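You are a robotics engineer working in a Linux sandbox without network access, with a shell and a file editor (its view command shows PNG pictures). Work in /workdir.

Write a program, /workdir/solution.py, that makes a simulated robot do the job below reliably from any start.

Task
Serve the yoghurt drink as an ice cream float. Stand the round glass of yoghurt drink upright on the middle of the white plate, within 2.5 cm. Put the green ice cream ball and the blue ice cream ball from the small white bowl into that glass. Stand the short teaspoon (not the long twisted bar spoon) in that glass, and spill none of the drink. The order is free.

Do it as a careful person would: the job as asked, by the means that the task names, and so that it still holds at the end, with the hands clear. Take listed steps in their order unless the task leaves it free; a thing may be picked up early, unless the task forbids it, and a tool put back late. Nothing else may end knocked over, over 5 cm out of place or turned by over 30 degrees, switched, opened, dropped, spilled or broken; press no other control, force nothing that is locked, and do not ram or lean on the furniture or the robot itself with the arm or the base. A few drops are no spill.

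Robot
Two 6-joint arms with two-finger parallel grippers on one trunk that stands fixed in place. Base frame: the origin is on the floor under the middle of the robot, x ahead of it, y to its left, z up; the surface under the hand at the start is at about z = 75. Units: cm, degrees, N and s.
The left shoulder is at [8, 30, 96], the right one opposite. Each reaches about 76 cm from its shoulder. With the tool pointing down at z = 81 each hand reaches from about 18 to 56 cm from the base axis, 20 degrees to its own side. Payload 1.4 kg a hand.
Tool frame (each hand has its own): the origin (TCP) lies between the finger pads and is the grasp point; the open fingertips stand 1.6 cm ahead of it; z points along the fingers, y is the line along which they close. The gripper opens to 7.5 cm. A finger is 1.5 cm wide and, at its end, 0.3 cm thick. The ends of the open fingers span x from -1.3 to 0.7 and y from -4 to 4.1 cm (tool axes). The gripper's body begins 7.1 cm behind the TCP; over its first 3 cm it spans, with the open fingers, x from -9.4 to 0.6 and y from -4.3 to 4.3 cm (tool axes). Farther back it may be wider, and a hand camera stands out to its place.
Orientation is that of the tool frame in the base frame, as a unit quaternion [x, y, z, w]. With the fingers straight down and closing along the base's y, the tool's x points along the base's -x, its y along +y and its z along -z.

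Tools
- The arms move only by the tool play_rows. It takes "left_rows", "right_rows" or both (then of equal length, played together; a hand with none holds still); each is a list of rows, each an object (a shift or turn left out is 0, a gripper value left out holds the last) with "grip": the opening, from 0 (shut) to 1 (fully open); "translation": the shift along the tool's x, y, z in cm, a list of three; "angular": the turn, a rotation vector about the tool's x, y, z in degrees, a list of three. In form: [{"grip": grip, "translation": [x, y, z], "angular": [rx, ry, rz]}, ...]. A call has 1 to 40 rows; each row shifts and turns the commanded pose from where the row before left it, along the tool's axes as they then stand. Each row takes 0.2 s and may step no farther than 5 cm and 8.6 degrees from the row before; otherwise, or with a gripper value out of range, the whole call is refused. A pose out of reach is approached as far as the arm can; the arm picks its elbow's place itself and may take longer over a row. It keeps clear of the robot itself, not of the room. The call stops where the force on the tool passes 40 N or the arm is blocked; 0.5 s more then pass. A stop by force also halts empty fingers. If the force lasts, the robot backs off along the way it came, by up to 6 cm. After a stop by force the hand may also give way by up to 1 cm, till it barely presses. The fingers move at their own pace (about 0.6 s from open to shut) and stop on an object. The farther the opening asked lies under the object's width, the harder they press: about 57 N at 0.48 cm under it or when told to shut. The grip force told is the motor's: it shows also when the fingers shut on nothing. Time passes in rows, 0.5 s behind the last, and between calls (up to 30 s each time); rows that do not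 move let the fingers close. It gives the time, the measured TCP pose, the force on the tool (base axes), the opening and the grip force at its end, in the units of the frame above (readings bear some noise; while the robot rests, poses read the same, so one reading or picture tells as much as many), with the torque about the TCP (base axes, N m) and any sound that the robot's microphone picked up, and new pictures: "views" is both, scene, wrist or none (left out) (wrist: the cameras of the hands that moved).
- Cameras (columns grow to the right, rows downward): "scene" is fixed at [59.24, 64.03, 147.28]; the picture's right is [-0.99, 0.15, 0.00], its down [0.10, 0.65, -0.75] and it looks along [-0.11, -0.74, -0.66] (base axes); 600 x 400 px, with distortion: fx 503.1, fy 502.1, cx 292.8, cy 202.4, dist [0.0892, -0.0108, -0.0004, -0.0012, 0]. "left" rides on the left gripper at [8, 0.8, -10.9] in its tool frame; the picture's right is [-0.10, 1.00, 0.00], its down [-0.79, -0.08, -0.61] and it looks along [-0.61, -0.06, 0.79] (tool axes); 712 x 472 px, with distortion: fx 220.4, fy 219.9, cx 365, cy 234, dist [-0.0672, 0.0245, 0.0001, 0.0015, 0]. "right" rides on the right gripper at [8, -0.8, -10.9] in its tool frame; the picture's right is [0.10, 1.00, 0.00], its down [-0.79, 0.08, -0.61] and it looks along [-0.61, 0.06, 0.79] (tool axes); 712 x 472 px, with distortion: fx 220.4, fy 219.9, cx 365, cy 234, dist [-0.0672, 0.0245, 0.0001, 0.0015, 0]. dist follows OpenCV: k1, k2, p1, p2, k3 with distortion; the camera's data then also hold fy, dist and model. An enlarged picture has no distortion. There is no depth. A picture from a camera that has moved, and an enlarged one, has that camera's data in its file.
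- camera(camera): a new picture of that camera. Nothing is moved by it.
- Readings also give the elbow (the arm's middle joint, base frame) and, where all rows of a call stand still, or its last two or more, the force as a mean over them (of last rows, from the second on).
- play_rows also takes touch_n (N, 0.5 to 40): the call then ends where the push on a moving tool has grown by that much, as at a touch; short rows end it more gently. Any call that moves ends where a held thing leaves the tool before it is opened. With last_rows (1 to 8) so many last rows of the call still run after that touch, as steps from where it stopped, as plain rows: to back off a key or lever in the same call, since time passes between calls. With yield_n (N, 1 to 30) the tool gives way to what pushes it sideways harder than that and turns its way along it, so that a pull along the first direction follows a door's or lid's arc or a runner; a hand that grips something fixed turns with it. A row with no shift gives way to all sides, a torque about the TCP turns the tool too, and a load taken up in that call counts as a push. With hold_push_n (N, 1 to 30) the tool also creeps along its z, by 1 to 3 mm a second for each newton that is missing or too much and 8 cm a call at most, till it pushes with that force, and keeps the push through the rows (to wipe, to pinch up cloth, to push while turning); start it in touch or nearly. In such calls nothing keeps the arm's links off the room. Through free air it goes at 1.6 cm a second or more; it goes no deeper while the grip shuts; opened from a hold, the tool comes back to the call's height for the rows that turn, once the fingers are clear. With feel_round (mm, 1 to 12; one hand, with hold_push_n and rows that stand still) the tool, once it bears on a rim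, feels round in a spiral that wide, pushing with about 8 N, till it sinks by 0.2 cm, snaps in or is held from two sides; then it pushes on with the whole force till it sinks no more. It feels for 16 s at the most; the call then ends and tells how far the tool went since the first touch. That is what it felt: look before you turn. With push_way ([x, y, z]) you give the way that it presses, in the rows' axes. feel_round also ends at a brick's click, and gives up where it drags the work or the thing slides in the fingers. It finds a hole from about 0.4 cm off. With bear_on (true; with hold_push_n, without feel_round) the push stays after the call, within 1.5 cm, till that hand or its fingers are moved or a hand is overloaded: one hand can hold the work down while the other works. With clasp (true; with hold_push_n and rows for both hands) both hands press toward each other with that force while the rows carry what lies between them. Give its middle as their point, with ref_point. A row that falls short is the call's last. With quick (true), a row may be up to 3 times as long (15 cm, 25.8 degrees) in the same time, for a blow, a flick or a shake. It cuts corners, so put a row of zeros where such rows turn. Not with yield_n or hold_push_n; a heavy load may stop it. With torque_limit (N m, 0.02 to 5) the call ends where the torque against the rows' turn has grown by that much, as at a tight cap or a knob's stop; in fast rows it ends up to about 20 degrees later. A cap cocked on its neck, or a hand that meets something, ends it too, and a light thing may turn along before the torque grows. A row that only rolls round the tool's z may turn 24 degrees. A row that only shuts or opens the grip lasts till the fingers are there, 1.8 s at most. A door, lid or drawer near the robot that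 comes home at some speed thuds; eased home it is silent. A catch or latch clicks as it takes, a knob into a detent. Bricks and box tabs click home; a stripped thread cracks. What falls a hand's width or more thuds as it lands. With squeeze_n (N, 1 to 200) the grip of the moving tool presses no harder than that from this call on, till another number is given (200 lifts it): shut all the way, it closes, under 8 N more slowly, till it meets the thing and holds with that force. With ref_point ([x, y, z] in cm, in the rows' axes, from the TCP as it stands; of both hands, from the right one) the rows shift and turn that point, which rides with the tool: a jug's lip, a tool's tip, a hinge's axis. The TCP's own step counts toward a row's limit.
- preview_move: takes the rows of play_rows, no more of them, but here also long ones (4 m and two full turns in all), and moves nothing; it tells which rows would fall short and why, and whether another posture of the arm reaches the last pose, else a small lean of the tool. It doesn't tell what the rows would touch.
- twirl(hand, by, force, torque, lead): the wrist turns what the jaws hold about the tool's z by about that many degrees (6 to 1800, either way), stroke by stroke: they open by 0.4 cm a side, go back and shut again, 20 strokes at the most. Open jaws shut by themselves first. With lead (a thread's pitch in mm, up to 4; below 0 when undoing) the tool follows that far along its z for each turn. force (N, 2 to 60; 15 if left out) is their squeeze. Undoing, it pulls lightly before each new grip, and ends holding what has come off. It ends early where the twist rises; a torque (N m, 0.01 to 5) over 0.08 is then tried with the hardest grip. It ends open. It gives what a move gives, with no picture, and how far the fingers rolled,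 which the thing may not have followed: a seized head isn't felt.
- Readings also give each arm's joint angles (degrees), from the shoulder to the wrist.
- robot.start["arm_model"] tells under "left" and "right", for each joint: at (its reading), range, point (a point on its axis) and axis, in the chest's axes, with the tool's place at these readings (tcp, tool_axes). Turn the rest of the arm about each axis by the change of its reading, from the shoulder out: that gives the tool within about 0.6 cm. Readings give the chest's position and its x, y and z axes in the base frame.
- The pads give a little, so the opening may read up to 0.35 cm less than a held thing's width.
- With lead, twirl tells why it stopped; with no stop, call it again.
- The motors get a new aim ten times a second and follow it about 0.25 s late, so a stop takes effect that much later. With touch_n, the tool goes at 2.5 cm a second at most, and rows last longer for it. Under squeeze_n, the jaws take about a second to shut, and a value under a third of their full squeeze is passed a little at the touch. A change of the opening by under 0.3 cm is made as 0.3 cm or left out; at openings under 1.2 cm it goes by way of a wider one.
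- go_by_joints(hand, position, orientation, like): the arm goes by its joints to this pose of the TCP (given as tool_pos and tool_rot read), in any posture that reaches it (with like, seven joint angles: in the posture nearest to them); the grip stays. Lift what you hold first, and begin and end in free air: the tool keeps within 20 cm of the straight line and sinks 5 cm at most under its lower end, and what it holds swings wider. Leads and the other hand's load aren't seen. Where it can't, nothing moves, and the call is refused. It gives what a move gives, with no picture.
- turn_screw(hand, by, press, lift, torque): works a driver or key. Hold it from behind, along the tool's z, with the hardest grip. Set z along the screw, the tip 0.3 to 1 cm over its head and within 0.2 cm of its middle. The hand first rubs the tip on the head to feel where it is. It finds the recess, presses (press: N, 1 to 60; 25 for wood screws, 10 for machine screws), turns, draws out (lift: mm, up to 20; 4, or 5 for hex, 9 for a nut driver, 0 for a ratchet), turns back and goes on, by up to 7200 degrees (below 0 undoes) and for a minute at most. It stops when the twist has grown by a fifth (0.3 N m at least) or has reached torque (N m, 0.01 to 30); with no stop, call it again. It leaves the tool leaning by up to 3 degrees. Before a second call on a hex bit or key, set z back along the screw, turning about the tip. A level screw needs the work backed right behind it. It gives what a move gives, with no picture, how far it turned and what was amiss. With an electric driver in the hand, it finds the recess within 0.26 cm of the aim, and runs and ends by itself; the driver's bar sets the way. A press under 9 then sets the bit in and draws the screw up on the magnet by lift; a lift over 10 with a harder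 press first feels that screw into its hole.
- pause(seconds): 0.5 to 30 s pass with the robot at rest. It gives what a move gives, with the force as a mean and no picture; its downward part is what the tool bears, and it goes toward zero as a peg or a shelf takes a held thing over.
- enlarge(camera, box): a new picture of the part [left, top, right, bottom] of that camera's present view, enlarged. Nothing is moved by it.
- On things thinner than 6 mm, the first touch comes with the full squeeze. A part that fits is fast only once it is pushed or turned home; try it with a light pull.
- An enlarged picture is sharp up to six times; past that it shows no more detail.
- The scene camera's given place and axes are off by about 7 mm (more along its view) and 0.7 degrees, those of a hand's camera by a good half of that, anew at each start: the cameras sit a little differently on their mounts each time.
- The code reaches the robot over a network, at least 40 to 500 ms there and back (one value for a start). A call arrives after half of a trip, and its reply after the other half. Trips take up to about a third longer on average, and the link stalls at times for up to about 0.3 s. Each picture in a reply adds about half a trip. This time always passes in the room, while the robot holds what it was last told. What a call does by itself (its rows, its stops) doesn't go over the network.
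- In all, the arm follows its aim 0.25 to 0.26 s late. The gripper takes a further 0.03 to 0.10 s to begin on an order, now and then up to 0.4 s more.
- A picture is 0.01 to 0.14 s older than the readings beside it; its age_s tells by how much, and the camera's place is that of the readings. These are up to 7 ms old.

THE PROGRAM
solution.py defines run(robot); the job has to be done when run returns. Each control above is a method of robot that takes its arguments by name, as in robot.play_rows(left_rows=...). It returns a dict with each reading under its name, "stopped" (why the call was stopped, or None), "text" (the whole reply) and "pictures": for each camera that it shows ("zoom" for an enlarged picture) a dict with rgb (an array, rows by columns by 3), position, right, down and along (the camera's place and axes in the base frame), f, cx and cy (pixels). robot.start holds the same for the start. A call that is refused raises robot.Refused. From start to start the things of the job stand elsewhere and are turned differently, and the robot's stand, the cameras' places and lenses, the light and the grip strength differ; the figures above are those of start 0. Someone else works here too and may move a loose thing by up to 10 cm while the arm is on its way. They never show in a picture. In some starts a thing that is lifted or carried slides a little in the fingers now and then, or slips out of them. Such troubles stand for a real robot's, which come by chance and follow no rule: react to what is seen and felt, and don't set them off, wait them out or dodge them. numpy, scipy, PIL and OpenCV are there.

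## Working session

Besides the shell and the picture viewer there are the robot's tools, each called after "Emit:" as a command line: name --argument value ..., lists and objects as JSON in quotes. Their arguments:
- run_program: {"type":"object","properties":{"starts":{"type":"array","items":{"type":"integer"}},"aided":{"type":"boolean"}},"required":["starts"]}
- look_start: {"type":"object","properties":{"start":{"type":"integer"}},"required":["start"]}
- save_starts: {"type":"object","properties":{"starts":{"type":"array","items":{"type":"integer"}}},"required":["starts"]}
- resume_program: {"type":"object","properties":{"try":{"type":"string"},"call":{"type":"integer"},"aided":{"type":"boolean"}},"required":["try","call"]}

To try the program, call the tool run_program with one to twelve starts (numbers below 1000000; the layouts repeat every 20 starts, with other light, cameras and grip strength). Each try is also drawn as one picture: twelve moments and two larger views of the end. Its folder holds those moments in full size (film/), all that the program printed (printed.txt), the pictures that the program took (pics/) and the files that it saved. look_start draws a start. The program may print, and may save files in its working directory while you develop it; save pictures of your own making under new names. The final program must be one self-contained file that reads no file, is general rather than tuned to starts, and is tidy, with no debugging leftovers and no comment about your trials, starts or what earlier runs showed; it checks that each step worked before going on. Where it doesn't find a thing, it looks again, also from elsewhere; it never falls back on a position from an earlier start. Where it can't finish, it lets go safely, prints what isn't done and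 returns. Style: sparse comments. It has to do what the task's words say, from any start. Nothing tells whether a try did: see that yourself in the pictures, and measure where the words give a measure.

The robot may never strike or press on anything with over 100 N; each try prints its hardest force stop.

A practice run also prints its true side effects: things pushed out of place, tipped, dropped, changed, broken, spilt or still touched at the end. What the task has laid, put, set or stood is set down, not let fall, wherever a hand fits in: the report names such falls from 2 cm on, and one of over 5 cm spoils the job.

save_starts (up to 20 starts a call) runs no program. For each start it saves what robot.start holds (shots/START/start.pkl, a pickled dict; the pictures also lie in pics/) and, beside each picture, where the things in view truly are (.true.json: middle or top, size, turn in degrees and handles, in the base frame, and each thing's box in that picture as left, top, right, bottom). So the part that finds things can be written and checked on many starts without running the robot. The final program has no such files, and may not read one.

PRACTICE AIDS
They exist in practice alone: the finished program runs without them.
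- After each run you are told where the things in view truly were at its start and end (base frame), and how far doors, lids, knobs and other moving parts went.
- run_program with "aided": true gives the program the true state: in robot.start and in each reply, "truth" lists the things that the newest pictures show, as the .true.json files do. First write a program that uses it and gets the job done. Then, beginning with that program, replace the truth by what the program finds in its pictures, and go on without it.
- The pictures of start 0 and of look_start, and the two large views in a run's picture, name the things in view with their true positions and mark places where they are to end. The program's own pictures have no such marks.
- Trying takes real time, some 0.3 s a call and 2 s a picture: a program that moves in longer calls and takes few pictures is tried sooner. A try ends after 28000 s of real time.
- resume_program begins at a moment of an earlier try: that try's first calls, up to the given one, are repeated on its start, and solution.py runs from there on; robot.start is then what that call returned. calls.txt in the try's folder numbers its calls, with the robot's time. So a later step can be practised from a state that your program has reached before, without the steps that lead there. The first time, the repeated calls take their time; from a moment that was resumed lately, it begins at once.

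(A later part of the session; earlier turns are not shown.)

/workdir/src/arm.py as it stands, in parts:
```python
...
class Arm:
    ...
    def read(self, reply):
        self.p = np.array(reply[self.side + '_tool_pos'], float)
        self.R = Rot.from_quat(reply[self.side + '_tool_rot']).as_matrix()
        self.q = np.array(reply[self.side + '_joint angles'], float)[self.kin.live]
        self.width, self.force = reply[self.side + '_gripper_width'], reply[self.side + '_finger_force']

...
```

Emit:
run_program --starts '[57,58,59,40,41,42,52,54]' --aided true

```text
start 57: the program ran to its end; ended at 273 s after 161 calls; force stops 0; side effects: none; picture: runs/038_start57/film.png
truly, at the start (base frame, cm): round glass middle [70.2, 4.1, 79.6], turned -90.0 degrees; side plate middle [31.0, 3.1, 76.0], turned 80.0 degrees; green ice cream ball middle [33.0, -16.0, 76.7], turned -90.0 degrees; blue ice cream ball middle [35.0, -12.0, 76.7], turned -90.0 degrees; teaspoon middle [31.3, 25.1, 75.7], turned -70.0 degrees; glass top [70.2, 4.1, 75.4], turned -90.0 degrees; bar spoon middle [38.0, -40.0, 75.4], turned -90.0 degrees; small bowl middle [34.0, -14.0, 77.3], turned -90.0 degrees; crumpled foil lid middle [67.1, -21.1, 75.4], turned -88.0 degrees; sealed ice cream pouch middle [72.2, -35.0, 76.3]; coaster middle [65.5, -50.5, 75.3], turned -70.0 degrees; squeezed yoghurt bottle middle [78.2, -18.8, 76.9], turned 170.0 degrees; mug middle [42.0, 44.5, 79.7], turned 110.0 degrees; coaster middle [77.5, -50.5, 75.3], turned -90.0 degrees; opened yoghurt bottle middle [56.5, 35.0, 79.9], turned 80.0 degrees
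truly, at the end (base frame, cm): round glass middle [30.9, 2.9, 80.2], turned -136.0 degrees; side plate middle [31.0, 3.1, 76.0], turned 80.0 degrees; green ice cream ball middle [32.5, 1.4, 78.6], turned -108.0 degrees; blue ice cream ball middle [28.5, 2.3, 78.6], turned -111.0 degrees; teaspoon middle [31.5, 2.2, 82.1], turned 101.0 degrees; mug middle [42.0, 44.5, 79.7], turned 110.0 degrees; bar spoon middle [38.0, -40.0, 75.4], turned -90.0 degrees; opened yoghurt bottle middle [56.5, 35.0, 79.9], turned 80.0 degrees
truly, parts that move: window handle turns from 0 (shut) to 90 (open) degrees: 0 at the start, 0 to 0 on the way, 0 at the end; cold key of the frother slides from 0 (shut) to 2 (open) mm: -0 at the start, -0 to -0 on the way, -0 at the end
[161 273s] spent {'play_rows': (121, 772), 'camera': (39, 78), 'enlarge': (1, 3)} 902

start 58: the program ran to its end; ended at 324 s after 198 calls; force stops 0; side effects: none; picture: runs/038_start58/film.png
truly, at the start (base frame, cm): round glass middle [70.2, -5.9, 79.6], turned -90.0 degrees; side plate middle [34.0, -5.0, 76.0], turned -90.0 degrees; green ice cream ball middle [33.0, -26.0, 76.7], turned -90.0 degrees; blue ice cream ball middle [35.0, -22.0, 76.7], turned -90.0 degrees; teaspoon middle [44.1, 17.1, 75.7], turned -156.0 degrees; glass top [70.2, -5.9, 75.4], turned -90.0 degrees; mug middle [42.0, 34.5, 79.7], turned 110.0 degrees; small bowl middle [34.0, -24.0, 77.3], turned -90.0 degrees; tall glass middle [44.0, 45.0, 82.5], turned -90.0 degrees; paper straw middle [42.3, 53.1, 85.8], turned -84.0 degrees; paper straw middle [43.5, 53.5, 85.8], turned -50.0 degrees; paper straw middle [44.3, 54.1, 85.8], turned -37.0 degrees; paper straw middle [44.7, 54.8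, 85.8], turned -26.0 degrees; paper straw middle [39.5, 58.0, 85.8], turned 145.0 degrees; paper straw middle [45.0, 55.7, 85.8], turned -14.0 degrees; paper straw middle [40.2, 58.6, 85.8], turned 134.0 degrees
truly, at the end (base frame, cm): round glass middle [33.5, -5.2, 80.2], turned -59.0 degrees; side plate middle [34.0, -5.0, 76.0], turned -90.0 degrees; green ice cream ball middle [33.1, -7.4, 78.6], turned -165.0 degrees; blue ice cream ball middle [35.7, -6.0, 78.6], turned 134.0 degrees; teaspoon middle [33.9, -5.8, 82.0], turned 125.0 degrees; bar spoon middle [38.0, -50.0, 75.4], turned -90.0 degrees; mug middle [42.0, 34.5, 79.7], turned 110.0 degrees; small bowl middle [33.9, -23.9, 77.3], turned -93.0 degrees; window handle middle [9.6, -79.9, 128.7], turned to 0.0 degrees (shut 0.0, open 90.0)
truly, parts that move: syrup pump slides from 0 (shut) to 13 (open) mm: -0 at the start, -0 to -0 on the way, -0 at the end; window handle turns from 0 (shut) to 90 (open) degrees: 0 at the start, 0 to 0 on the way, 0 at the end
[198 324s] spent {'play_rows': (154, 955), 'camera': (43, 76), 'enlarge': (1, 7)} 1097

start 59: the program ran to its end; ended at 558 s after 284 calls; force stops 0; side effects: none; picture: runs/038_start59/film.png
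truly, at the start (base frame, cm): round glass middle [70.2, -5.9, 79.6], turned -90.0 degrees; side plate middle [25.7, -0.1, 76.0], turned -87.0 degrees; green ice cream ball middle [33.0, -26.0, 76.7], turned -90.0 degrees; blue ice cream ball middle [35.0, -22.0, 76.7], turned -90.0 degrees; teaspoon middle [46.3, 7.4, 75.7], turned -173.0 degrees; glass top [70.2, -5.9, 75.4], turned -90.0 degrees; mug middle [42.0, 34.5, 79.7], turned 110.0 degrees; small bowl middle [34.0, -24.0, 77.3], turned -90.0 degrees; tall glass middle [44.0, 45.0, 82.5], turned -90.0 degrees; paper straw middle [42.3, 53.1, 85.8], turned -84.0 degrees; paper straw middle [43.5, 53.5, 85.8], turned -50.0 degrees; paper straw middle [44.3, 54.1, 85.8], turned -37.0 degrees; paper straw middle [44.7, 54.8, 85.8], turned -26.0 degrees; paper straw middle [39.5, 58.0, 85.8], turned 145.0 degrees; paper straw middle [45.0, 55.7, 85.8], turned -14.0 degrees; paper straw middle [40.2, 58.6, 85.8], turned 134.0 degrees
truly, at the end (base frame, cm): round glass middle [25.5, -0.2, 80.2], turned -23.0 degrees; side plate middle [25.7, -0.1, 76.0], turned -87.0 degrees; green ice cream ball middle [28.0, -0.2, 78.6], turned -53.0 degrees; blue ice cream ball middle [26.0, -2.5, 78.6], turned -89.0 degrees; teaspoon middle [25.7, -1.0, 82.0], turned 96.0 degrees; paper straw middle [39.5, 58.0, 85.8], turned 145.0 degrees; paper straw middle [40.2, 58.6, 85.8], turned 134.0 degrees; paper straw middle [42.3, 53.1, 85.8], turned -84.0 degrees; paper straw middle [43.5, 53.5, 85.8], turned -50.0 degrees; paper straw middle [44.3, 54.1, 85.8], turned -37.0 degrees; paper straw middle [44.7, 54.8, 85.8], turned -26.0 degrees; paper straw middle [44.2, 58.2, 85.8], turned 48.0 degrees; paper straw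 middle [45.0, 55.7, 85.8], turned -14.0 degrees; paper straw middle [44.8, 57.1, 85.8], turned 15.0 degrees; pint glass middle [42.0, 56.1, 82.5], turned -90.0 degrees; tall glass middle [44.0, 45.0, 82.5], turned -90.0 degrees
truly, parts that move: window handle turns from 0 (shut) to 90 (open) degrees: 0 at the start, 0 to 0 on the way, 0 at the end; syrup pump slides from 0 (shut) to 13 (open) mm: -0 at the start, -0 to -0 on the way, -0 at the end
the glass is not there yet: the right arm halted: stopped in row 8 (right hand): the held thing left the tool; the commanded pose is now the measured one
the glass is not there yet: the right hand lost its load
the teaspoon is not there yet: the left arm halted: stopped in row 11 (left hand): the held thing left the tool; the commanded pose is now the measured one
[284 558s] spent {'play_rows': (206, 1741), 'camera': (72, 182), 'pause': (2, 55), 'enlarge': (4, 20)} 2092

start 40: the program ran to its end; ended at 362 s after 228 calls; force stops 0; side effects: none; picture: runs/038_start40/film.png
truly, at the start (base frame, cm): round glass middle [70.2, -5.9, 79.6], turned -90.0 degrees; side plate middle [34.6, 2.8, 76.0], turned 99.0 degrees; green ice cream ball middle [33.0, -26.0, 76.7], turned -90.0 degrees; blue ice cream ball middle [35.0, -22.0, 76.7], turned -90.0 degrees; teaspoon middle [36.2, 20.2, 75.7], turned 24.0 degrees; mug middle [42.0, 34.5, 79.7], turned 110.0 degrees; small bowl middle [34.0, -24.0, 77.3], turned -90.0 degrees; tall glass middle [44.0, 45.0, 82.5], turned -90.0 degrees; paper straw middle [42.3, 53.1, 85.8], turned -84.0 degrees; paper straw middle [43.5, 53.5, 85.8], turned -50.0 degrees; paper straw middle [44.3, 54.1, 85.8], turned -37.0 degrees; paper straw middle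 [44.7, 54.8, 85.8], turned -26.0 degrees; paper straw middle [39.5, 58.0, 85.8], turned 145.0 degrees; paper straw middle [45.0, 55.7, 85.8], turned -14.0 degrees; paper straw middle [40.2, 58.6, 85.8], turned 134.0 degrees; paper straw middle [44.8, 57.1, 85.8], turned 15.0 degrees
truly, at the end (base frame, cm): round glass middle [34.4, 3.1, 80.2], turned -61.0 degrees; side plate middle [34.6, 2.8, 76.0], turned 99.0 degrees; blue ice cream ball middle [34.5, 0.8, 78.6], turned -66.0 degrees; teaspoon middle [35.0, 2.5, 82.0], turned 135.0 degrees; bar spoon middle [38.0, -50.0, 75.4], turned -90.0 degrees; mug middle [42.0, 34.5, 79.7], turned 110.0 degrees; small bowl middle [33.9, -23.9, 77.3], turned -89.0 degrees; window handle middle [9.6, -79.9, 128.7], turned to 0.0 degrees (shut 0.0, open 90.0)
truly, parts that move: syrup pump slides from 0 (shut) to 13 (open) mm: -0 at the start, -0 to -0 on the way, -0 at the end; cold key of the frother slides from 0 (shut) to 2 (open) mm: -0 at the start, -0 to -0 on the way, -0 at the end; window handle turns from 0 (shut) to 90 (open) degrees: 0 at the start, 0 to 0 on the way, 0 at the end
the teaspoon is not there yet: the left arm halted: stopped in row 6 (left hand): the held thing left the tool; the commanded pose is now the measured one
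[228 362s] spent {'play_rows': (175, 1059), 'camera': (48, 80), 'pause': (1, 7), 'enlarge': (4, 14)} 1227

start 41: the program ran to its end; ended at 464 s after 264 calls; force stops 0; side effects: none; picture: runs/038_start41/film.png
truly, at the start (base frame, cm): round glass middle [70.2, -10.9, 79.6], turned -90.0 degrees; side plate middle [39.3, -7.4, 76.0], turned 88.0 degrees; green ice cream ball middle [33.0, -31.0, 76.7], turned -90.0 degrees; blue ice cream ball middle [35.0, -27.0, 76.7], turned -90.0 degrees; teaspoon middle [40.9, 9.7, 75.7], turned -74.0 degrees; mug middle [42.0, 29.5, 79.7], turned 110.0 degrees; small bowl middle [34.0, -29.0, 77.3], turned -90.0 degrees; paper straw middle [42.3, 48.1, 85.8], turned -84.0 degrees; tall glass middle [44.0, 40.0, 82.5], turned -90.0 degrees; paper straw middle [43.5, 48.5, 85.8], turned -50.0 degrees; paper straw middle [44.3, 49.1, 85.8], turned -37.0 degrees; paper straw middle [44.7, 49.8, 85.8], turned -26.0 degrees; paper straw middle [39.5, 53.0, 85.8], turned 145.0 degrees; paper straw middle [45.0, 50.7, 85.8], turned -14.0 degrees; paper straw middle [40.2, 53.6, 85.8], turned 134.0 degrees; paper straw middle [44.8, 52.1, 85.8], turned 15.0 degrees
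truly, at the end (base frame, cm): round glass middle [39.2, -7.3, 80.2], turned -72.0 degrees; side plate middle [39.3, -7.4, 76.0], turned 88.0 degrees; green ice cream ball middle [40.3, -5.1, 78.6], turned 45.0 degrees; blue ice cream ball middle [41.2, -7.7, 78.6], turned 104.0 degrees; teaspoon middle [40.0, -7.0, 82.0], turned -143.0 degrees; glass top [39.2, -7.3, 76.0], turned -72.0 degrees; paper straw middle [39.5, 53.0, 85.8], turned 145.0 degrees; paper straw middle [40.2, 53.6, 85.8], turned 134.0 degrees; paper straw middle [42.3, 48.1, 85.8], turned -84.0 degrees; paper straw middle [43.5, 48.5, 85.8], turned -50.0 degrees; paper straw middle [44.2, 53.2, 85.8], turned 48.0 degrees; paper straw middle [44.3, 49.1, 85.8], turned -37.0 degrees; paper straw middle [44.7, 49.8, 85.8], turned -26.0 degrees; paper straw middle [45.0, 50.7, 85.8], turned -14.0 degrees; pint glass middle [42.0, 51.1, 82.5], turned -90.0 degrees; bar spoon middle [38.0, -55.0, 75.4], turned -90.0 degrees
truly, parts that move: kitchen scale tare button slides from 0 (shut) to 2 (open) mm: -0 at the start, -0 to -0 on the way, -0 at the end; syrup pump slides from 0 (shut) to 13 (open) mm: -0 at the start, -0 to -0 on the way, -0 at the end; cold key of the frother slides from 0 (shut) to 2 (open) mm: -0 at the start, -0 to -0 on the way, -0 at the end
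trying again: the teaspoon was missed
trying again: the teaspoon was missed
[264 464s] spent {'play_rows': (201, 1341), 'camera': (55, 94), 'enlarge': (7, 28), 'pause': (1, 6)} 1547

start 42: the program ran to its end; ended at 396 s after 247 calls; force stops 0; side effects: none; picture: runs/038_start42/film.png
truly, at the start (base frame, cm): round glass middle [70.2, -5.9, 79.6], turned -90.0 degrees; side plate middle [26.8, -4.8, 76.0], turned -89.0 degrees; green ice cream ball middle [33.0, -26.0, 76.7], turned -90.0 degrees; blue ice cream ball middle [35.0, -22.0, 76.7], turned -90.0 degrees; teaspoon middle [42.2, 17.7, 75.7], turned 167.0 degrees; glass top [70.2, -5.9, 75.4], turned -90.0 degrees; mug middle [42.0, 34.5, 79.7], turned 110.0 degrees; small bowl middle [34.0, -24.0, 77.3], turned -90.0 degrees; tall glass middle [44.0, 45.0, 82.5], turned -90.0 degrees; paper straw middle [42.3, 53.1, 85.8], turned -84.0 degrees; paper straw middle [43.5, 53.5, 85.8], turned -50.0 degrees; paper straw middle [44.3, 54.1, 85.8], turned -37.0 degrees; paper straw middle [44.7, 54.8, 85.8], turned -26.0 degrees; paper straw middle [39.5, 58.0, 85.8], turned 145.0 degrees; paper straw middle [45.0, 55.7, 85.8], turned -14.0 degrees; paper straw middle [40.2, 58.6, 85.8], turned 134.0 degrees
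truly, at the end (base frame, cm): round glass middle [26.9, -4.7, 80.2], turned -37.0 degrees; side plate middle [26.8, -4.8, 76.0], turned -89.0 degrees; green ice cream ball middle [29.4, -4.6, 78.6], turned -104.0 degrees; teaspoon middle [27.2, -5.4, 82.0], turned 109.0 degrees; paper straw middle [39.5, 58.0, 85.8], turned 145.0 degrees; paper straw middle [40.2, 58.6, 85.8], turned 134.0 degrees; paper straw middle [42.3, 53.1, 85.8], turned -84.0 degrees; paper straw middle [43.5, 53.5, 85.8], turned -50.0 degrees; paper straw middle [44.3, 54.1, 85.8], turned -37.0 degrees; paper straw middle [44.7, 54.8, 85.8], turned -26.0 degrees; paper straw middle [45.0, 55.7, 85.8], turned -14.0 degrees; paper straw middle [44.2, 58.2, 85.8], turned 48.0 degrees; paper straw middle [44.8, 57.1, 85.8], turned 15.0 degrees; pint glass middle [42.0, 56.1, 82.5], turned -90.0 degrees; tall glass middle [44.0, 45.0, 82.5], turned -90.0 degrees; bar spoon middle [38.0, -50.0, 75.4], turned -90.0 degrees
truly, parts that move: syrup pump slides from 0 (shut) to 13 (open) mm: -0 at the start, -0 to -0 on the way, -0 at the end; cold key of the frother slides from 0 (shut) to 2 (open) mm: -0 at the start, -0 to -0 on the way, -0 at the end; window handle turns from 0 (shut) to 90 (open) degrees: 0 at the start, 0 to 0 on the way, 0 at the end
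trying again: the blue ball was missed
trying again: the blue ball was missed
[247 396s] spent {'play_rows': (197, 1163), 'camera': (48, 81), 'pause': (1, 6), 'enlarge': (1, 4)} 1317

start 52: the program ran to its end; ended at 371 s after 201 calls; force stops 0; side effects: none; picture: runs/038_start52/film.png
truly, at the start (base frame, cm): round glass middle [70.2, 4.1, 79.6], turned -90.0 degrees; side plate middle [26.4, 7.6, 76.0], turned -98.0 degrees; green ice cream ball middle [33.0, -16.0, 76.7], turned -90.0 degrees; blue ice cream ball middle [35.0, -12.0, 76.7], turned -90.0 degrees; teaspoon middle [33.2, 24.2, 75.7], turned -142.0 degrees; glass top [70.2, 4.1, 75.4], turned -90.0 degrees; small bowl middle [34.0, -14.0, 77.3], turned -90.0 degrees; mug middle [42.0, 44.5, 79.7], turned 110.0 degrees; opened yoghurt bottle middle [56.5, 35.0, 79.9], turned 80.0 degrees; crumpled foil lid middle [60.1, 28.2, 75.3], turned -38.0 degrees; bar spoon middle [38.0, -40.0, 75.4], turned -90.0 degrees
truly, at the end (base frame, cm): round glass middle [26.2, 7.5, 80.2], turned -164.0 degrees; side plate middle [26.4, 7.6, 76.0], turned -98.0 degrees; green ice cream ball middle [28.3, 7.0, 78.6], turned -62.0 degrees; teaspoon middle [26.5, 6.7, 82.0], turned 95.0 degrees; paper straw middle [42.3, 63.1, 85.8], turned -84.0 degrees; paper straw middle [39.5, 68.0, 85.8], turned 145.0 degrees; paper straw middle [43.5, 63.5, 85.8], turned -50.0 degrees; paper straw middle [40.2, 68.6, 85.8], turned 134.0 degrees; paper straw middle [44.3, 64.1, 85.8], turned -37.0 degrees; tall glass middle [44.0, 55.0, 82.5], turned -90.0 degrees; paper straw middle [44.7, 64.8, 85.8], turned -26.0 degrees; mug middle [42.0, 44.5, 79.7], turned 110.0 degrees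; paper straw middle [45.0, 65.7, 85.8], turned -14.0 degrees; pint glass middle [42.0, 66.1, 82.5], turned -90.0 degrees; bar spoon middle [38.0, -40.0, 75.4], turned -90.0 degrees; window handle middle [9.6, -69.9, 128.7], turned to 0.0 degrees (shut 0.0, open 90.0)
truly, parts that move: window handle turns from 0 (shut) to 90 (open) degrees: 0 at the start, 0 to 0 on the way, 0 at the end; syrup pump slides from 0 (shut) to 13 (open) mm: -0 at the start, -0 to -0 on the way, -0 at the end
the glass is not there yet: the left arm halted: stopped in row 7 (left hand): the held thing left the tool; the commanded pose is now the measured one
[201 371s] spent {'play_rows': (150, 1182), 'camera': (49, 122), 'pause': (1, 50), 'enlarge': (1, 4)} 1417

start 54: the program ran to its end; ended at 337 s after 195 calls; force stops 0; side effects: none; picture: runs/038_start54/film.png
truly, at the start (base frame, cm): round glass middle [70.2, -10.9, 79.6], turned -90.0 degrees; side plate middle [27.4, -4.3, 76.0], turned 16.0 degrees; green ice cream ball middle [33.0, -31.0, 76.7], turned -90.0 degrees; blue ice cream ball middle [35.0, -27.0, 76.7], turned -90.0 degrees; teaspoon middle [24.2, 15.3, 75.7], turned -152.0 degrees; glass top [70.2, -10.9, 75.4], turned -90.0 degrees; mug middle [42.0, 29.5, 79.7], turned 110.0 degrees; paper straw middle [42.3, 48.1, 85.8], turned -84.0 degrees; tall glass middle [44.0, 40.0, 82.5], turned -90.0 degrees; paper straw middle [43.5, 48.5, 85.8], turned -50.0 degrees; small bowl middle [34.0, -29.0, 77.3], turned -90.0 degrees; paper straw middle [44.3, 49.1, 85.8], turned -37.0 degrees; paper straw middle [44.7, 49.8, 85.8], turned -26.0 degrees; paper straw middle [39.5, 53.0, 85.8], turned 145.0 degrees; paper straw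 middle [45.0, 50.7, 85.8], turned -14.0 degrees; paper straw middle [40.2, 53.6, 85.8], turned 134.0 degrees
truly, at the end (base frame, cm): round glass middle [27.6, -4.5, 80.2], turned -26.0 degrees; side plate middle [27.4, -4.3, 76.0], turned 16.0 degrees; green ice cream ball middle [29.8, -4.6, 78.6], turned -94.0 degrees; blue ice cream ball middle [28.3, -6.8, 78.6], turned -86.0 degrees; teaspoon middle [27.7, -5.3, 82.1], turned 124.0 degrees; paper straw middle [39.5, 53.0, 85.8], turned 145.0 degrees; paper straw middle [40.2, 53.6, 85.8], turned 134.0 degrees; paper straw middle [42.3, 48.1, 85.8], turned -84.0 degrees; paper straw middle [43.5, 48.5, 85.8], turned -50.0 degrees; paper straw middle [44.2, 53.2, 85.8], turned 48.0 degrees; paper straw middle [44.3, 49.1, 85.8], turned -37.0 degrees; paper straw middle [44.7, 49.8, 85.8], turned -26.0 degrees; paper straw middle [45.0, 50.7, 85.8], turned -14.0 degrees; pint glass middle [42.0, 51.1, 82.5], turned -90.0 degrees; bar spoon middle [38.0, -55.0, 75.4], turned -90.0 degrees; tall glass middle [44.0, 40.0, 82.5], turned -90.0 degrees
truly, parts that move: kitchen scale tare button slides from 0 (shut) to 2 (open) mm: -0 at the start, -0 to -0 on the way, -0 at the end; window handle turns from 0 (shut) to 90 (open) degrees: 0 at the start, 0 to 0 on the way, 0 at the end
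trying again: the teaspoon was missed
[195 337s] spent {'play_rows': (146, 895), 'camera': (45, 91), 'enlarge': (4, 17)} 1058
```

```bash
cd /workdir; for s in 59 52; do echo == $s; grep -B8 "trouble" runs/038_start$s/moves.txt | grep -v "fit \|^--" | sed -e 's/; the commanded.*//' -e 's/  */ /g' | cut -c1-150; done
```

```text
== 59
 . 24 r n=6 p=[69.32 -6.03 83.17] lag=[-0.55 -0.17 -1.54] [-0.5 1.5 0.1] F=[1.5, -0.2, 0.1] w=7.33 33.2 
[26 50s] held [5.81 0.3 5.11] [-0.79 -0.05 -0.61]
 . 27 r n=6 p=[68.28 -6.45 83.92] lag=[-1.12 -0.42 -3.29] [-1.3 4.3 -0.3] F=[-0.8, -0.3, -3.8] w=7.33 33.9 
 . 28 r n=6 p=[68.7 -6.28 85.84] lag=[-1.27 -0.5 -3.87] [-1.8 5.3 -0.2] F=[10.2, 4.3, -3.8] w=7.33 33.5 
 . 29 r n=2 p=[68.97 -6.15 86.57] lag=[-1.14 -0.45 -3.86] [-1.8 5.2 -0.1] F=[8.8, 2.4, -3.0] w=7.33 34.0 
 . 30 r n=8 p=[61.58 -4.91 89.89] lag=[ 0.1 -0.15 -0.53] [-0.1 0.4 -0.5] F=[-0.5, 0.3, 0.2] w=4.66 0.0 stopped in row 8 (right hand): the held thing l
[31 62s] trouble the right arm halted: stopped in row 8 (right hand): the held thing left the tool
 . 56 r n=6 p=[62.06 -5.53 83.7 ] lag=[-0.08 0.21 0.54] [ 0.4 -0.2 0.5] F=[-7.2, -2.8, 1.2] w=7.09 33.7 
[58 114s] held [5.96 0.22 5.83] [-0.72 -0.04 -0.69]
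 . 59 r n=6 p=[61.29 -5.92 83.91] lag=[-0.39 0.02 -1.75] [-0.3 1.7 0.2] F=[1.5, 0.7, -3.9] w=7.09 33.4 
 . 60 r n=6 p=[60.8 -6.23 85.17] lag=[-1.2 -0.48 -2.99] [-1.3 4.2 -0.1] F=[3.4, 1.1, -3.5] w=7.09 33.7 
 . 61 r n=4 p=[61.76 -5.76 86.93] lag=[-1.04 -0.5 -2.98] [-1.5 4.1 -0.2] F=[-0.9, -0.4, -4.0] w=7.13 0.0 
[61 122s] trouble the right hand lost its load
 . 219 l n=2 p=[46.91 11.73 77.45] lag=[0.18 0.04 0.42] [ 0.3 -0.5 -0.6] F=[0.4, -0.5, 0.7] w=3.2 0.1 
 . 220 l n=2 p=[46.89 11.76 76.97] lag=[0.11 0.1 0.34] [ 0.3 -0.4 -0.5] F=[0.2, 0.5, 1.2] w=3.2 0.1 
 . 221 l n=2 p=[46.94 11.78 76.83] lag=[0.1 0.16 0.6 ] [ 0.3 -0.4 -0.4] F=[-5.3, 1.1, 3.6] w=3.2 0.0 
 . 222 l n=2 p=[46.88 11.66 76.81] lag=[0.04 0.04 0.98] [ 0.2 -0.4 -0.7] F=[-3.0, 1.2, 5.5] w=3.2 0.0 
[222 426s] spoon touch True [-0.11 -0.03 0.11]
 . 223 l n=6 p=[47.34 11.54 76.78] lag=[ 0.5 -0.08 0.95] [-0.3 -1.5 -0.2] F=[-1.3, -0.1, 3.4] w=0.77 9.0 
 . 224 l n=3 p=[47.34 11.54 76.78] lag=[ 0.5 -0.08 0.95] [-0.3 -1.5 -0.2] F=[-0.8, -0.2, 3.9] w=0.77 8.8 
 . 225 l n=13 p=[46.72 11.72 86.03] lag=[-0.12 0.1 -2.02] [ 0.1 0.9 -0.3] F=[0.3, 0.4, -0.7] w=0.0 43.6 stopped in row 11 (left hand): the held thing 
[226 436s] trouble the left arm halted: stopped in row 11 (left hand): the held thing left the tool
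== 52
[25 43s] held [ 8.13 -0.15 4.89] [-0.82 0.02 -0.57]
 . 26 l n=6 p=[69.74 3.9 85.93] lag=[-0.1 -0.13 -1.44] [ 0. 0.6 -0.3] F=[10.0, -3.7, -2.9] w=6.57 34.6 
 . 27 l n=6 p=[69.06 4.2 85.98] lag=[-1.1 0.34 -3.89] [ 1.8 4.5 -0.2] F=[-4.9, 1.7, -4.1] w=6.57 33.7 
 . 28 l n=6 p=[70.23 3.84 88.75] lag=[-0.93 0.45 -3.62] [1.9 4.5 0. ] F=[16.5, -6.8, -3.7] w=6.57 34.2 
 . 29 l n=8 p=[61.59 4.52 89.4 ] lag=[-0.81 0.68 -3.21] [2. 4.6 0.9] F=[7.1, -2.6, -2.2] w=6.57 34.3 
[30 54s] held [ 8.01 -0.15 5.09] [-0.82 0.01 -0.58]
 . 31 l n=8 p=[54.87 4.49 91.65] lag=[ 1.24 0.23 -0.55] [0.3 0.6 2.3] F=[3.4, -0.1, 0.1] w=4.22 0.0 stopped in row 7 (left hand): the held thing left 
[32 59s] trouble the left arm halted: stopped in row 7 (left hand): the held thing left the tool
```

```bash
cd /workdir; for s in 41 54 40; do echo == $s; grep -B8 "trouble" runs/038_start$s/moves.txt | grep -v "fit \|^--" | sed -e 's/; the commanded.*//' -e 's/  */ /g' | cut -c1-150; done
```

```text
== 41
 . 160 r n=2 p=[33.07 11.18 77.26] lag=[ 0.15 -0.36 0.93] [-0.3 -0.2 -0.1] F=[-1.9, -4.1, 3.7] w=3.16 0.3 
[160 257s] spoon touch True [ 0.01 -0.22 0.56]
 . 161 r n=6 p=[33.16 11.26 77.29] lag=[ 0.24 -0.28 0.96] [-0.6 -0.6 -0.1] F=[0.3, -0.9, 3.7] w=0.7 43.7 
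 . 162 r n=2 p=[33.19 11.32 77.29] lag=[ 0.27 -0.22 0.96] [-0.4 -0.8 -0.2] F=[-0.9, -3.7, 4.2] w=1.29 0.3 
 . 163 r n=6 p=[33.28 11.39 77.28] lag=[ 0.36 -0.15 0.95] [-0.3 -0.9 -0.3] F=[-0.7, -2.5, 3.6] w=1.13 3.9 
 . 164 r n=2 p=[33.26 11.41 77.33] lag=[ 0.34 -0.13 1. ] [-0.3 -1. -0.2] F=[-0.3, -0.3, 0.1] w=1.64 0.0 
 . 165 r n=6 p=[33.25 11.41 77.33] lag=[ 0.33 -0.13 1. ] [-0.3 -1. -0.2] F=[0.1, -0.5, -0.1] w=1.01 0.1 
 . 166 r n=3 p=[33.26 11.43 77.33] lag=[ 0.34 -0.11 1. ] [-0.3 -1. -0.2] F=[-1.2, -0.4, 1.0] w=1.64 0.0 
[166 268s] trouble the teaspoon was missed
 . 194 r n=2 p=[33.36 11.44 77.3 ] lag=[0.27 0.03 0.67] [ 0.5 -0.2 -0.2] F=[-0.8, -0.7, 2.0] w=3.24 0.1 
 . 195 r n=2 p=[33.33 11.45 77.28] lag=[0.27 0.02 1.05] [ 0.3 -0.4 -0.1] F=[-1.2, -5.8, 3.7] w=3.24 0.0 
 . 196 r n=2 p=[33.38 11.44 77.26] lag=[0.32 0.01 1.43] [ 0.2 -0.5 -0.1] F=[-1.4, -4.6, 4.6] w=3.24 0.0 
[196 332s] spoon touch True [ 0.08 -0.05 0.55]
 . 197 r n=6 p=[33.38 11.21 77.19] lag=[ 0.32 -0.22 1.36] [-0.7 -0.9 -0.2] F=[-2.7, -6.5, 4.0] w=0.7 43.9 
 . 198 r n=2 p=[33.37 11.17 77.27] lag=[ 0.31 -0.26 1.44] [-0.7 -1. -0.1] F=[0.9, 3.7, 0.1] w=1.29 0.2 
 . 199 r n=6 p=[33.36 11.19 77.28] lag=[ 0.3 -0.24 1.45] [-0.9 -1.1 -0.1] F=[-0.3, -0.5, 0.0] w=1.09 0.0 stopped in row 2 (right hand): the held thing
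 . 201 r n=3 p=[33.36 11.25 77.3 ] lag=[-0.03 0.03 0.01] [0. 0. 0.] F=[2.1, 1.2, -0.6] w=1.29 0.0 
[201 342s] trouble the teaspoon was missed
== 54
 . 129 l n=2 p=[27.42 17.48 76.78] lag=[ 0.07 -0. 0.96] [ 0.2 -0.1 0.2] F=[-2.0, 0.8, 7.6] w=3.2 0.5 
[129 218s] spoon touch True [-0.02 -0.04 0.07]
 . 130 l n=6 p=[27.14 17.84 76.75] lag=[-0.21 0.36 0.93] [ 0.6 0.9 -0.2] F=[-1.1, 1.4, 6.4] w=0.7 35.5 
 . 131 l n=2 p=[27.02 17.96 76.82] lag=[-0.33 0.48 1. ] [ 0.8 1.2 -0.2] F=[1.8, 0.0, 0.1] w=1.25 0.4 
 . 132 l n=6 p=[27.06 17.92 76.83] lag=[-0.29 0.44 1.01] [ 0.7 1.2 -0.1] F=[-0.6, 0.0, 1.6] w=0.62 0.4 
 . 133 l n=2 p=[27.08 17.9 76.84] lag=[-0.27 0.42 1.02] [ 0.7 1.2 -0.1] F=[-2.4, 0.9, 0.1] w=1.05 0.5 
 . 134 l n=6 p=[27.1 17.86 76.84] lag=[-0.25 0.38 1.02] [0.6 1. 0.1] F=[1.0, 0.6, -1.0] w=0.39 0.3 
 . 135 l n=3 p=[27.11 17.82 76.82] lag=[-0.24 0.34 1. ] [0.5 1. 0.1] F=[-2.0, 0.8, 0.3] w=1.01 0.0 
[135 231s] trouble the teaspoon was missed
== 40
 . 162 l n=2 p=[31.91 21.34 77.34] lag=[ 0.02 -0.34 0.32] [-0.3 -0.1 -0.2] F=[-1.1, 0.4, 2.2] w=3.2 0.0 
 . 163 l n=2 p=[31.91 21.32 77.03] lag=[-0.01 -0.35 0.41] [-0.3 -0.1 -0.1] F=[-2.3, 0.7, 3.4] w=3.2 0.3 
 . 164 l n=2 p=[31.92 21.31 77.02] lag=[-0.03 -0.36 0.8 ] [-0.3 -0.1 -0.2] F=[-2.6, 0.5, 5.6] w=3.2 0.5 
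 . 165 l n=2 p=[31.98 21.26 76.96] lag=[ 0.03 -0.41 1.14] [-0.3 -0.2 -0.2] F=[-3.2, -2.1, 10.0] w=3.2 0.2 
[165 257s] spoon touch True [ 0.02 -0.07 0.26]
 . 166 l n=6 p=[32.02 21.44 76.97] lag=[ 0.07 -0.23 1.15] [ 0.8 -0. -0.4] F=[-1.1, -2.3, 7.1] w=0.76 11.7 
 . 167 l n=3 p=[32.02 21.45 76.97] lag=[ 0.07 -0.22 1.15] [ 0.8 -0. -0.4] F=[-1.1, -2.3, 7.4] w=0.76 12.5 
 . 168 l n=13 p=[31.79 21.73 80.1 ] lag=[-0.16 0.06 -7.75] [ 0.7 0.2 -0.2] F=[-0.4, 0.1, -0.5] w=0.0 19.6 stopped in row 6 (left hand): the held thing
[169 265s] trouble the left arm halted: stopped in row 6 (left hand): the held thing left the tool
```

```bash
cd /workdir; cat > /tmp/sp.py <<'E'
import glob,re
rows=[]
for f in sorted(glob.glob('runs/*/moves.txt')):
    L=open(f).read().split('\n')
    run=f.split('/')[1]
    glass=any('left the tool' in l and re.search(r'w=([0-9.]+)',l) and i<70 and 'p=[' in l and float(re.search(r'p=\[ *([0-9.]+)',l).group(1))>45 for i,l in enumerate(L))
    for i,l in enumerate(L):
        if 'spoon touch' in l:
            z0=None;last=None;out='';lifted=False;ws=[]
            for m in L[i+1:i+90]:
                if 'spoon touch' in m or 'afloat' in m: break
                if 'trouble' in m: out+=' T:'+m.split('trouble')[1][:40]; break
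                g=re.search(r'p=\[([^\]]*)\].* w=([0-9.]+) ([0-9.]+)',m)
                if not g: continue
                z=float(g.group(1).split()[2]); w=float(g.group(2)); F=float(g.group(3))
                if z0 is None: z0=z
                if z>z0+1.5: lifted=True
                if not lifted: last=(w,F)
                else:
                    if 'left the tool' in m: out=f'LOST at z={z:.1f}'; break
                    if w>2: out='ok'; break
                    ws.append(w)
            print(run,last,'minw',min(ws) if ws else '',out,'GLASS-SLIP' if glass else '')
E
python3 /tmp/sp.py | awk '$1>="011"' | cut -c1-110
```

```text
011_start0 (0.67, 39.5) minw 0.67 ok 
011_start1 (0.08, 58.4) minw   T: the teaspoon was missed 
011_start1 (0.71, 30.1) minw 0.71 ok 
011_start11 (0.55, 33.7) minw 0.55 ok 
011_start11 (0.7, 45.2) minw  LOST at z=85.8 
011_start15 (0.58, 33.5) minw 0.54 ok 
011_start15 (0.18, 32.4) minw 0.18 ok 
011_start16 (0.18, 31.0) minw 0.18  T: the glass has moved 
011_start19 (0.15, 30.1) minw 0.15  T: the glass has moved 
011_start2 (0.04, 0.3) minw   T: the teaspoon was missed 
011_start2 (0.53, 29.8) minw 0.53 ok 
011_start2 (0.73, 40.1) minw  LOST at z=84.6 
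011_start3 (0.0, 29.2) minw   T: the teaspoon was missed 
011_start3 (0.0, 0.0) minw   T: the teaspoon was missed 
011_start3 (0.0, 1.8) minw   T: the teaspoon was missed 
011_start3 (0.0, 6.9) minw   T: the teaspoon was missed 
011_start4 (0.71, 37.5) minw 0.14 ok 
011_start6 (0.74, 38.4) minw 0.7 ok 
011_start9 (0.69, 48.2) minw 0.17 ok 
013_start10 (0.55, 33.5) minw 0.55 ok 
013_start10 (0.74, 34.4) minw 0.15 ok 
013_start11 (0.55, 32.6) minw 0.53 ok 
013_start11 (0.76, 41.6) minw 0.76 ok 
013_start13 (0.71, 33.6) minw 0.71 LOST at z=85.5 
013_start13 (0.31, 31.7) minw 0.31 ok 
013_start19 (0.54, 29.6) minw 0.54 ok 
013_start19 (0.75, 40.6) minw 0.75 ok 
013_start2 (0.58, 31.1) minw 0.57 LOST at z=81.3 
013_start2 (0.73, 41.5) minw 0.72 LOST at z=95.4 
013_start3 (0.55, 32.3) minw 0.55 ok 
013_start3 (0.74, 38.9) minw 0.07  T: the left hand lost its load 
013_start5 (0.78, 36.0) minw 0.78 ok 
013_start6 (0.77, 38.7) minw 0.74 ok 
013_start7 (0.58, 29.3) minw 0.58 ok 
013_start7 (0.78, 38.2) minw 0.78  T: the glass has moved 
013_start8 (0.75, 31.7) minw 0.75 ok 
013_start9 (0.82, 30.2) minw 0.79 ok 
015_start11 (0.53, 30.5) minw 0.53 ok 
015_start11 (0.74, 31.2) minw 0.74 ok 
015_start12 (0.72, 39.7) minw 0.72 ok 
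015_start13 (0.59, 31.2) minw 0.59 ok 
015_start13 (0.71, 29.3) minw 0.71 ok 
015_start14 (0.74, 34.1) minw  LOST at z=87.1 
015_start2 (0.6, 32.0) minw 0.58 ok 
015_start2 (0.76, 40.3) minw  LOST at z=86.4 
015_start9 (0.73, 36.5) minw  LOST at z=84.0 
025_start14 (0.76, 29.4) minw 0.76 ok 
025_start14 (0.77, 12.4) minw 0.77 ok 
025_start14 (0.77, 8.4) minw 0.77 ok 
025_start14 (0.74, 40.7) minw 0.74 LOST at z=93.1 
025_start14 (0.56, 8.2) minw 0.56 ok 
025_start14 (0.83, 27.7) minw 0.83 ok 
025_start14 (0.81, 36.0) minw 0.79  
025_start2 (0.61, 49.8) minw 0.61 ok 
025_start2 (0.76, 42.4) minw 0.76 ok 
025_start2 (0.81, 29.7) minw  LOST at z=83.6 
025_start2 (0.79, 19.6) minw 0.48 ok 
025_start2 (0.61, 14.0) minw 0.61 ok 
025_start2 (0.89, 8.8) minw 0.89 ok 
025_start2 (0.89, 8.4) minw 0.89 ok 
025_start9 (0.79, 20.8) minw 0.79 ok 
025_start9 (0.76, 35.3) minw 0.76 ok 
025_start9 (0.76, 38.3) minw 0.76 ok 
026_start12 (0.3, 7.0) minw 0.3 ok 
026_start12 (0.76, 21.8) minw 0.76 ok 
026_start12 (0.8, 7.4) minw 0.8 ok 
026_start12 (0.72, 38.7) minw 0.72 LOST at z=76.5 
026_start14 (0.83, 31.2) minw 0.81 ok 
026_start2 (0.66, 4.3) minw 0.66 ok 
026_start2 (0.76, 9.1) minw 0.75 ok 
026_start2 (0.73, 24.5) minw  LOST at z=84.5 
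026_start2 (0.79, 8.0) minw 0.76 ok 
027_start20 (0.64, 12.8) minw 0.64 ok 
027_start20 (0.77, 9.8) minw 0.77 ok 
027_start21 (0.6, 14.3) minw 0.24 ok 
027_start21 (0.76, 10.5) minw  LOST at z=82.5 
027_start21 (0.74, 12.7) minw  LOST at z=82.4 
027_start21 (0.62, 15.7) minw 0.62 ok 
027_start21 (0.74, 9.7) minw 0.74 ok 
027_start22 (0.61, 13.5) minw 0.61 LOST at z=80.6 
027_start22 (0.17, 43.9) minw 0.14 ok 
027_start29 (0.76, 12.9) minw 0.76 ok 
027_start32 (0.76, 14.0) minw 0.76 ok 
027_start34 (0.78, 8.1) minw 0.78 ok 
034_start43 (0.61, 10.1) minw 0.61 ok 
034_start43 (0.8, 12.2) minw 0.8 ok 
034_start44 (0.64, 0.0) minw   T: the left arm halted: stopped in row 3 ( 
034_start44 (0.77, 7.1) minw 0.77 LOST at z=92.7 
034_start45 (0.78, 8.9) minw 0.81  T: it met the rim 
034_start46 (0.77, 10.6) minw 0.75 ok 
034_start47 (0.62, 11.9) minw 0.62 ok 
034_start47 (0.28, 12.4) minw 0.25 ok 
034_start49 (0.75, 9.4) minw 0.75 ok 
035_start44 (0.78, 15.8) minw   
035_start46 (0.75, 13.1) minw   
036_start48 (0.78, 9.1) minw 0.78 ok 
036_start50 (0.6, 11.5) minw 0.23 ok 
036_start50 (0.77, 7.9) minw 0.76 ok 
036_start51 (0.57, 13.3) minw 0.57 ok GLASS-SLIP
036_start51 (0.78, 7.5) minw  LOST at z=87.0 GLASS-SLIP
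036_start51 (0.78, 8.0) minw 0.75 ok GLASS-SLIP
036_start53 (0.61, 13.8) minw 0.59 ok 
036_start53 (0.72, 9.2) minw  LOST at z=86.2 
036_start53 (0.82, 11.9) minw 0.82 ok 
036_start55 (0.61, 51.5) minw 0.61 ok 
036_start55 (0.21, 19.2) minw 0.21 ok 
036_start56 (0.65, 21.5) minw 0.61 ok 
036_start56 (0.75, 14.5) minw 0.73 ok 
038_start40 (0.65, 10.6) minw 0.65 ok 
038_start40 (0.76, 12.5) minw  LOST at z=80.1 
038_start40 (0.72, 12.8) minw 0.72 ok 
038_start41 (0.59, 14.7) minw 0.59 ok 
038_start41 (1.64, 0.0) minw   T: the teaspoon was missed 
038_start41 (1.29, 0.0) minw   T: the teaspoon was missed 
038_start41 (0.74, 8.3) minw 0.74 ok 
038_start42 (0.62, 13.2) minw 0.62 ok 
038_start42 (0.76, 8.6) minw 0.76 ok 
038_start52 (0.81, 8.7) minw 0.81 ok GLASS-SLIP
038_start54 (1.01, 0.0) minw   T: the teaspoon was missed 
038_start54 (0.2, 17.3) minw 0.2 ok 
038_start57 (0.23, 11.8) minw 0.23 ok 
038_start58 (0.6, 12.8) minw 0.59 ok 
038_start58 (0.78, 7.7) minw 0.78 ok 
038_start59 (0.59, 10.5) minw 0.59 ok GLASS-SLIP
038_start59 (0.77, 8.8) minw  LOST at z=86.0 GLASS-SLIP
038_start59 (0.77, 7.5) minw 0.77 ok GLASS-SLIP
```

```bash
cd /workdir; grep -n "trouble" runs/038_start42/moves.txt | cut -c1-100; grep -B22 "trouble" runs/038_start42/moves.txt | grep -v "^--\|fit bowl\|fit green" | sed -e 's/; the commanded.*//' -e 's/  */ /g' -e 's/tilt .*score/score/' | cut -c1-150; grep "ball grasp" runs/038_start42/moves.txt
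```

```text
140:[104 152s] trouble the blue ball was missed
172:[128 185s] trouble the blue ball was missed
[86 130s] fit blue [ 34.62 -22.83 77.33] score 0.75 0.71 d=[-0.38 -0.83 0.63] tcp [ 34.16 -23.22 88.03]
 . 87 r n=6 p=[ 34.92 -22.92 81.77] lag=[ 0.21 -0.06 0.42] [-0.3 -0.6 -0.3] F=[0.2, -0.1, 2.3] w=3.6 0.0 
[88 133s] fit blue [ 34.79 -22.85 77.26] score 0.62 0.71 d=[-0.21 -0.85 0.56] tcp [ 34.87 -22.84 81.79]
 . 89 r n=5 p=[ 34.66 -23.08 79.67] lag=[ 0.24 -0.02 0.38] [-0.3 -0.7 -0.5] F=[0.8, 0.0, 1.8] w=3.6 0.1 
 . 90 r n=2 p=[ 34.63 -23.11 79.38] lag=[ 0.22 -0.02 0.39] [-0.3 -0.6 -0.5] F=[-0.1, 0.5, 1.4] w=3.6 0.0 
 . 91 r n=2 p=[ 34.67 -23.09 79.01] lag=[0.26 0.01 0.32] [-0.3 -0.7 -0.5] F=[-0.4, -0.6, 2.5] w=3.6 0.0 
 . 92 r n=2 p=[ 34.73 -23.08 78.77] lag=[0.34 0.04 0.38] [-0.3 -0.7 -0.5] F=[2.5, 0.0, 0.1] w=3.6 0.1 
[92 139s] at ball [0.1 0.04 0.66]
 . 93 r n=2 p=[ 34.56 -23.15 78.64] lag=[ 0.17 -0.03 0.25] [-0.4 -0.6 -0. ] F=[0.2, -0.5, 0.6] w=2.9 0.0 
 . 94 r n=1 p=[ 34.62 -23.13 78.43] lag=[ 0.23 -0.01 0.29] [-0.2 -0.8 -0.2] F=[-0.2, -0.1, 2.2] w=2.9 0.0 
 . 95 r n=1 p=[ 34.62 -23.16 78.25] lag=[ 0.27 -0.03 0.36] [-0.3 -0.7 -0.2] F=[0.6, 1.0, 2.5] w=2.9 0.1 
[95 142s] at ball [-0.01 -0.04 0.14]
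 . 96 r n=1 p=[ 34.55 -23.2 78.18] lag=[ 0.2 -0.07 0.29] [-0.3 -0.7 -0.2] F=[-0.1, 0.3, 1.6] w=2.6 0.0 
 . 97 r n=3 p=[ 34.59 -23.17 78.18] lag=[ 0.24 -0.04 0.29] [-0.2 -0.8 -0.2] F=[0.1, 0.6, 3.1] w=2.2 0.2 
 . 98 r n=1 p=[ 34.56 -23.16 78.11] lag=[ 0.21 -0.03 0.22] [-0.2 -0.7 -0.1] F=[0.7, 1.9, 1.1] w=2.91 0.0 
 . 99 r n=1 p=[ 34.56 -23.14 78.1 ] lag=[ 0.21 -0.01 0.21] [-0.2 -0.7 -0.2] F=[-0.5, 0.6, 1.7] w=2.51 0.1 
 . 100 r n=3 p=[ 34.56 -23.15 78.09] lag=[ 0.21 -0.02 0.2 ] [-0.2 -0.7 -0.2] F=[-1.0, 0.7, 1.2] w=2.11 0.1 
 . 101 r n=1 p=[ 34.55 -23.16 78.09] lag=[ 0.2 -0.03 0.2 ] [-0.2 -0.7 -0.2] F=[0.4, 1.6, 1.0] w=2.9 0.2 
 . 102 r n=1 p=[ 34.55 -23.16 78.09] lag=[ 0.2 -0.03 0.2 ] [-0.2 -0.7 -0.2] F=[-0.8, 0.2, 0.8] w=2.51 0.0 
 . 103 r n=3 p=[ 34.55 -23.17 78.09] lag=[ 0.2 -0.04 0.2 ] [-0.2 -0.7 -0.2] F=[0.4, 1.0, 1.4] w=2.1 0.0 
 . 104 r n=1 p=[ 34.55 -23.17 78.08] lag=[ 0.2 -0.04 0.19] [-0.2 -0.7 -0.2] F=[-0.2, 0.4, 0.4] w=2.9 0.2 
[104 152s] trouble the blue ball was missed
 . 110 r n=6 p=[ 34.76 -23.57 80.94] lag=[ 0.37 -0.03 0.21] [-0.4 -0.4 -0.3] F=[2.2, 0.5, 1.5] w=3.6 0.1 
[111 166s] fit blue [ 34.96 -22.86 76.76] score 0.73 0.67 d=[-0.24 -1.16 0.06] tcp [ 34.65 -23.55 80.99]
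 . 112 r n=4 p=[ 34.58 -23.52 79.13] lag=[ 0.33 -0.12 0.37] [-0.4 -0.5 -0.3] F=[-0.9, 0.5, 1.7] w=3.6 0.0 
 . 113 r n=2 p=[ 34.63 -23.43 78.77] lag=[ 0.35 -0.08 0.31] [-0.5 -0.6 -0.2] F=[-0.8, -1.0, 2.5] w=3.6 0.1 
 . 114 r n=2 p=[ 34.67 -23.41 78.58] lag=[ 0.39 -0.06 0.42] [-0.4 -0.5 -0.1] F=[0.0, -1.2, 1.8] w=3.6 0.0 
 . 115 r n=2 p=[ 34.46 -23.48 78.16] lag=[ 0.21 -0.12 0.3 ] [-0.4 -0.4 -0.3] F=[-1.1, -0.3, 1.8] w=3.6 0.1 
[115 171s] at ball [-0.17 -0.05 0.78]
 . 116 r n=2 p=[ 34.5 -23.41 78.2 ] lag=[ 0.25 -0.05 0.34] [-0.4 -0.4 -0.3] F=[0.4, -1.2, 0.7] w=2.9 0.1 
 . 117 r n=1 p=[ 34.49 -23.45 77.85] lag=[ 0.24 -0.09 0.24] [-0.4 -0.4 -0.3] F=[0.9, -0.4, 2.3] w=2.9 0.1 
 . 118 r n=1 p=[ 34.46 -23.46 77.66] lag=[ 0.2 -0.12 0.3 ] [-0.4 -0.5 -0.3] F=[0.5, -0.7, 1.7] w=2.9 0.0 
 . 119 r n=1 p=[ 34.42 -23.44 77.43] lag=[ 0.14 -0.13 0.32] [-0.3 -0.3 -0.3] F=[-0.3, -1.1, 2.6] w=2.9 0.1 
[119 175s] at ball [-0.21 -0.01 0.05]
 . 120 r n=1 p=[ 34.47 -23.42 77.45] lag=[ 0.19 -0.11 0.34] [-0.3 -0.4 -0.4] F=[0.0, -0.2, 2.4] w=2.6 0.0 
 . 121 r n=3 p=[ 34.5 -23.42 77.44] lag=[ 0.22 -0.11 0.33] [-0.2 -0.5 -0.2] F=[-0.7, 0.5, 1.1] w=2.3 0.0 
 . 122 r n=1 p=[ 34.48 -23.41 77.41] lag=[ 0.2 -0.1 0.3] [-0.2 -0.7 -0.3] F=[0.0, 0.6, 1.8] w=2.9 0.0 
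 . 123 r n=1 p=[ 34.41 -23.41 77.38] lag=[ 0.13 -0.1 0.27] [-0.2 -0.7 -0.3] F=[0.7, -0.8, 2.0] w=2.51 0.0 
 . 124 r n=3 p=[ 34.47 -23.45 77.37] lag=[ 0.19 -0.14 0.26] [-0.1 -0.9 -0.3] F=[1.1, 0.1, 2.2] w=2.31 4.1 
 . 125 r n=1 p=[ 34.34 -23.36 77.34] lag=[ 0.06 -0.05 0.23] [-0.1 -0.6 -0.4] F=[-1.6, -0.4, 0.6] w=2.91 0.1 
 . 126 r n=1 p=[ 34.3 -23.4 77.33] lag=[ 0.02 -0.09 0.22] [-0.1 -0.5 -0.2] F=[-0.9, 0.8, 1.3] w=2.51 0.1 
 . 127 r n=3 p=[ 34.29 -23.37 77.33] lag=[ 0.01 -0.06 0.22] [-0.1 -0.4 -0.4] F=[-1.0, 0.4, 1.1] w=2.21 0.1 
 . 128 r n=1 p=[ 34.17 -23.41 77.27] lag=[-0.11 -0.1 0.16] [-0.1 -0.3 -0. ] F=[-3.1, 0.8, 1.2] w=2.91 0.0 
[128 185s] trouble the blue ball was missed
[53 80s] ball grasp right 0.08 z [ 0.07  0.16 -0.98] x [-0.4  -0.9  -0.17] tilt 0.0
[84 126s] ball grasp right 0.23 z [ 0.13  0.22 -0.97] x [-0.49 -0.83 -0.26] tilt -0.0
[107 157s] ball grasp right -0.55 z [ 0.32  0.55 -0.77] x [-0.39 -0.66 -0.64] tilt 0.0
[131 190s] ball grasp right -0.56 z [ 0.09  0.15 -0.98] x [0.33 0.93 0.17] tilt 0.03
```

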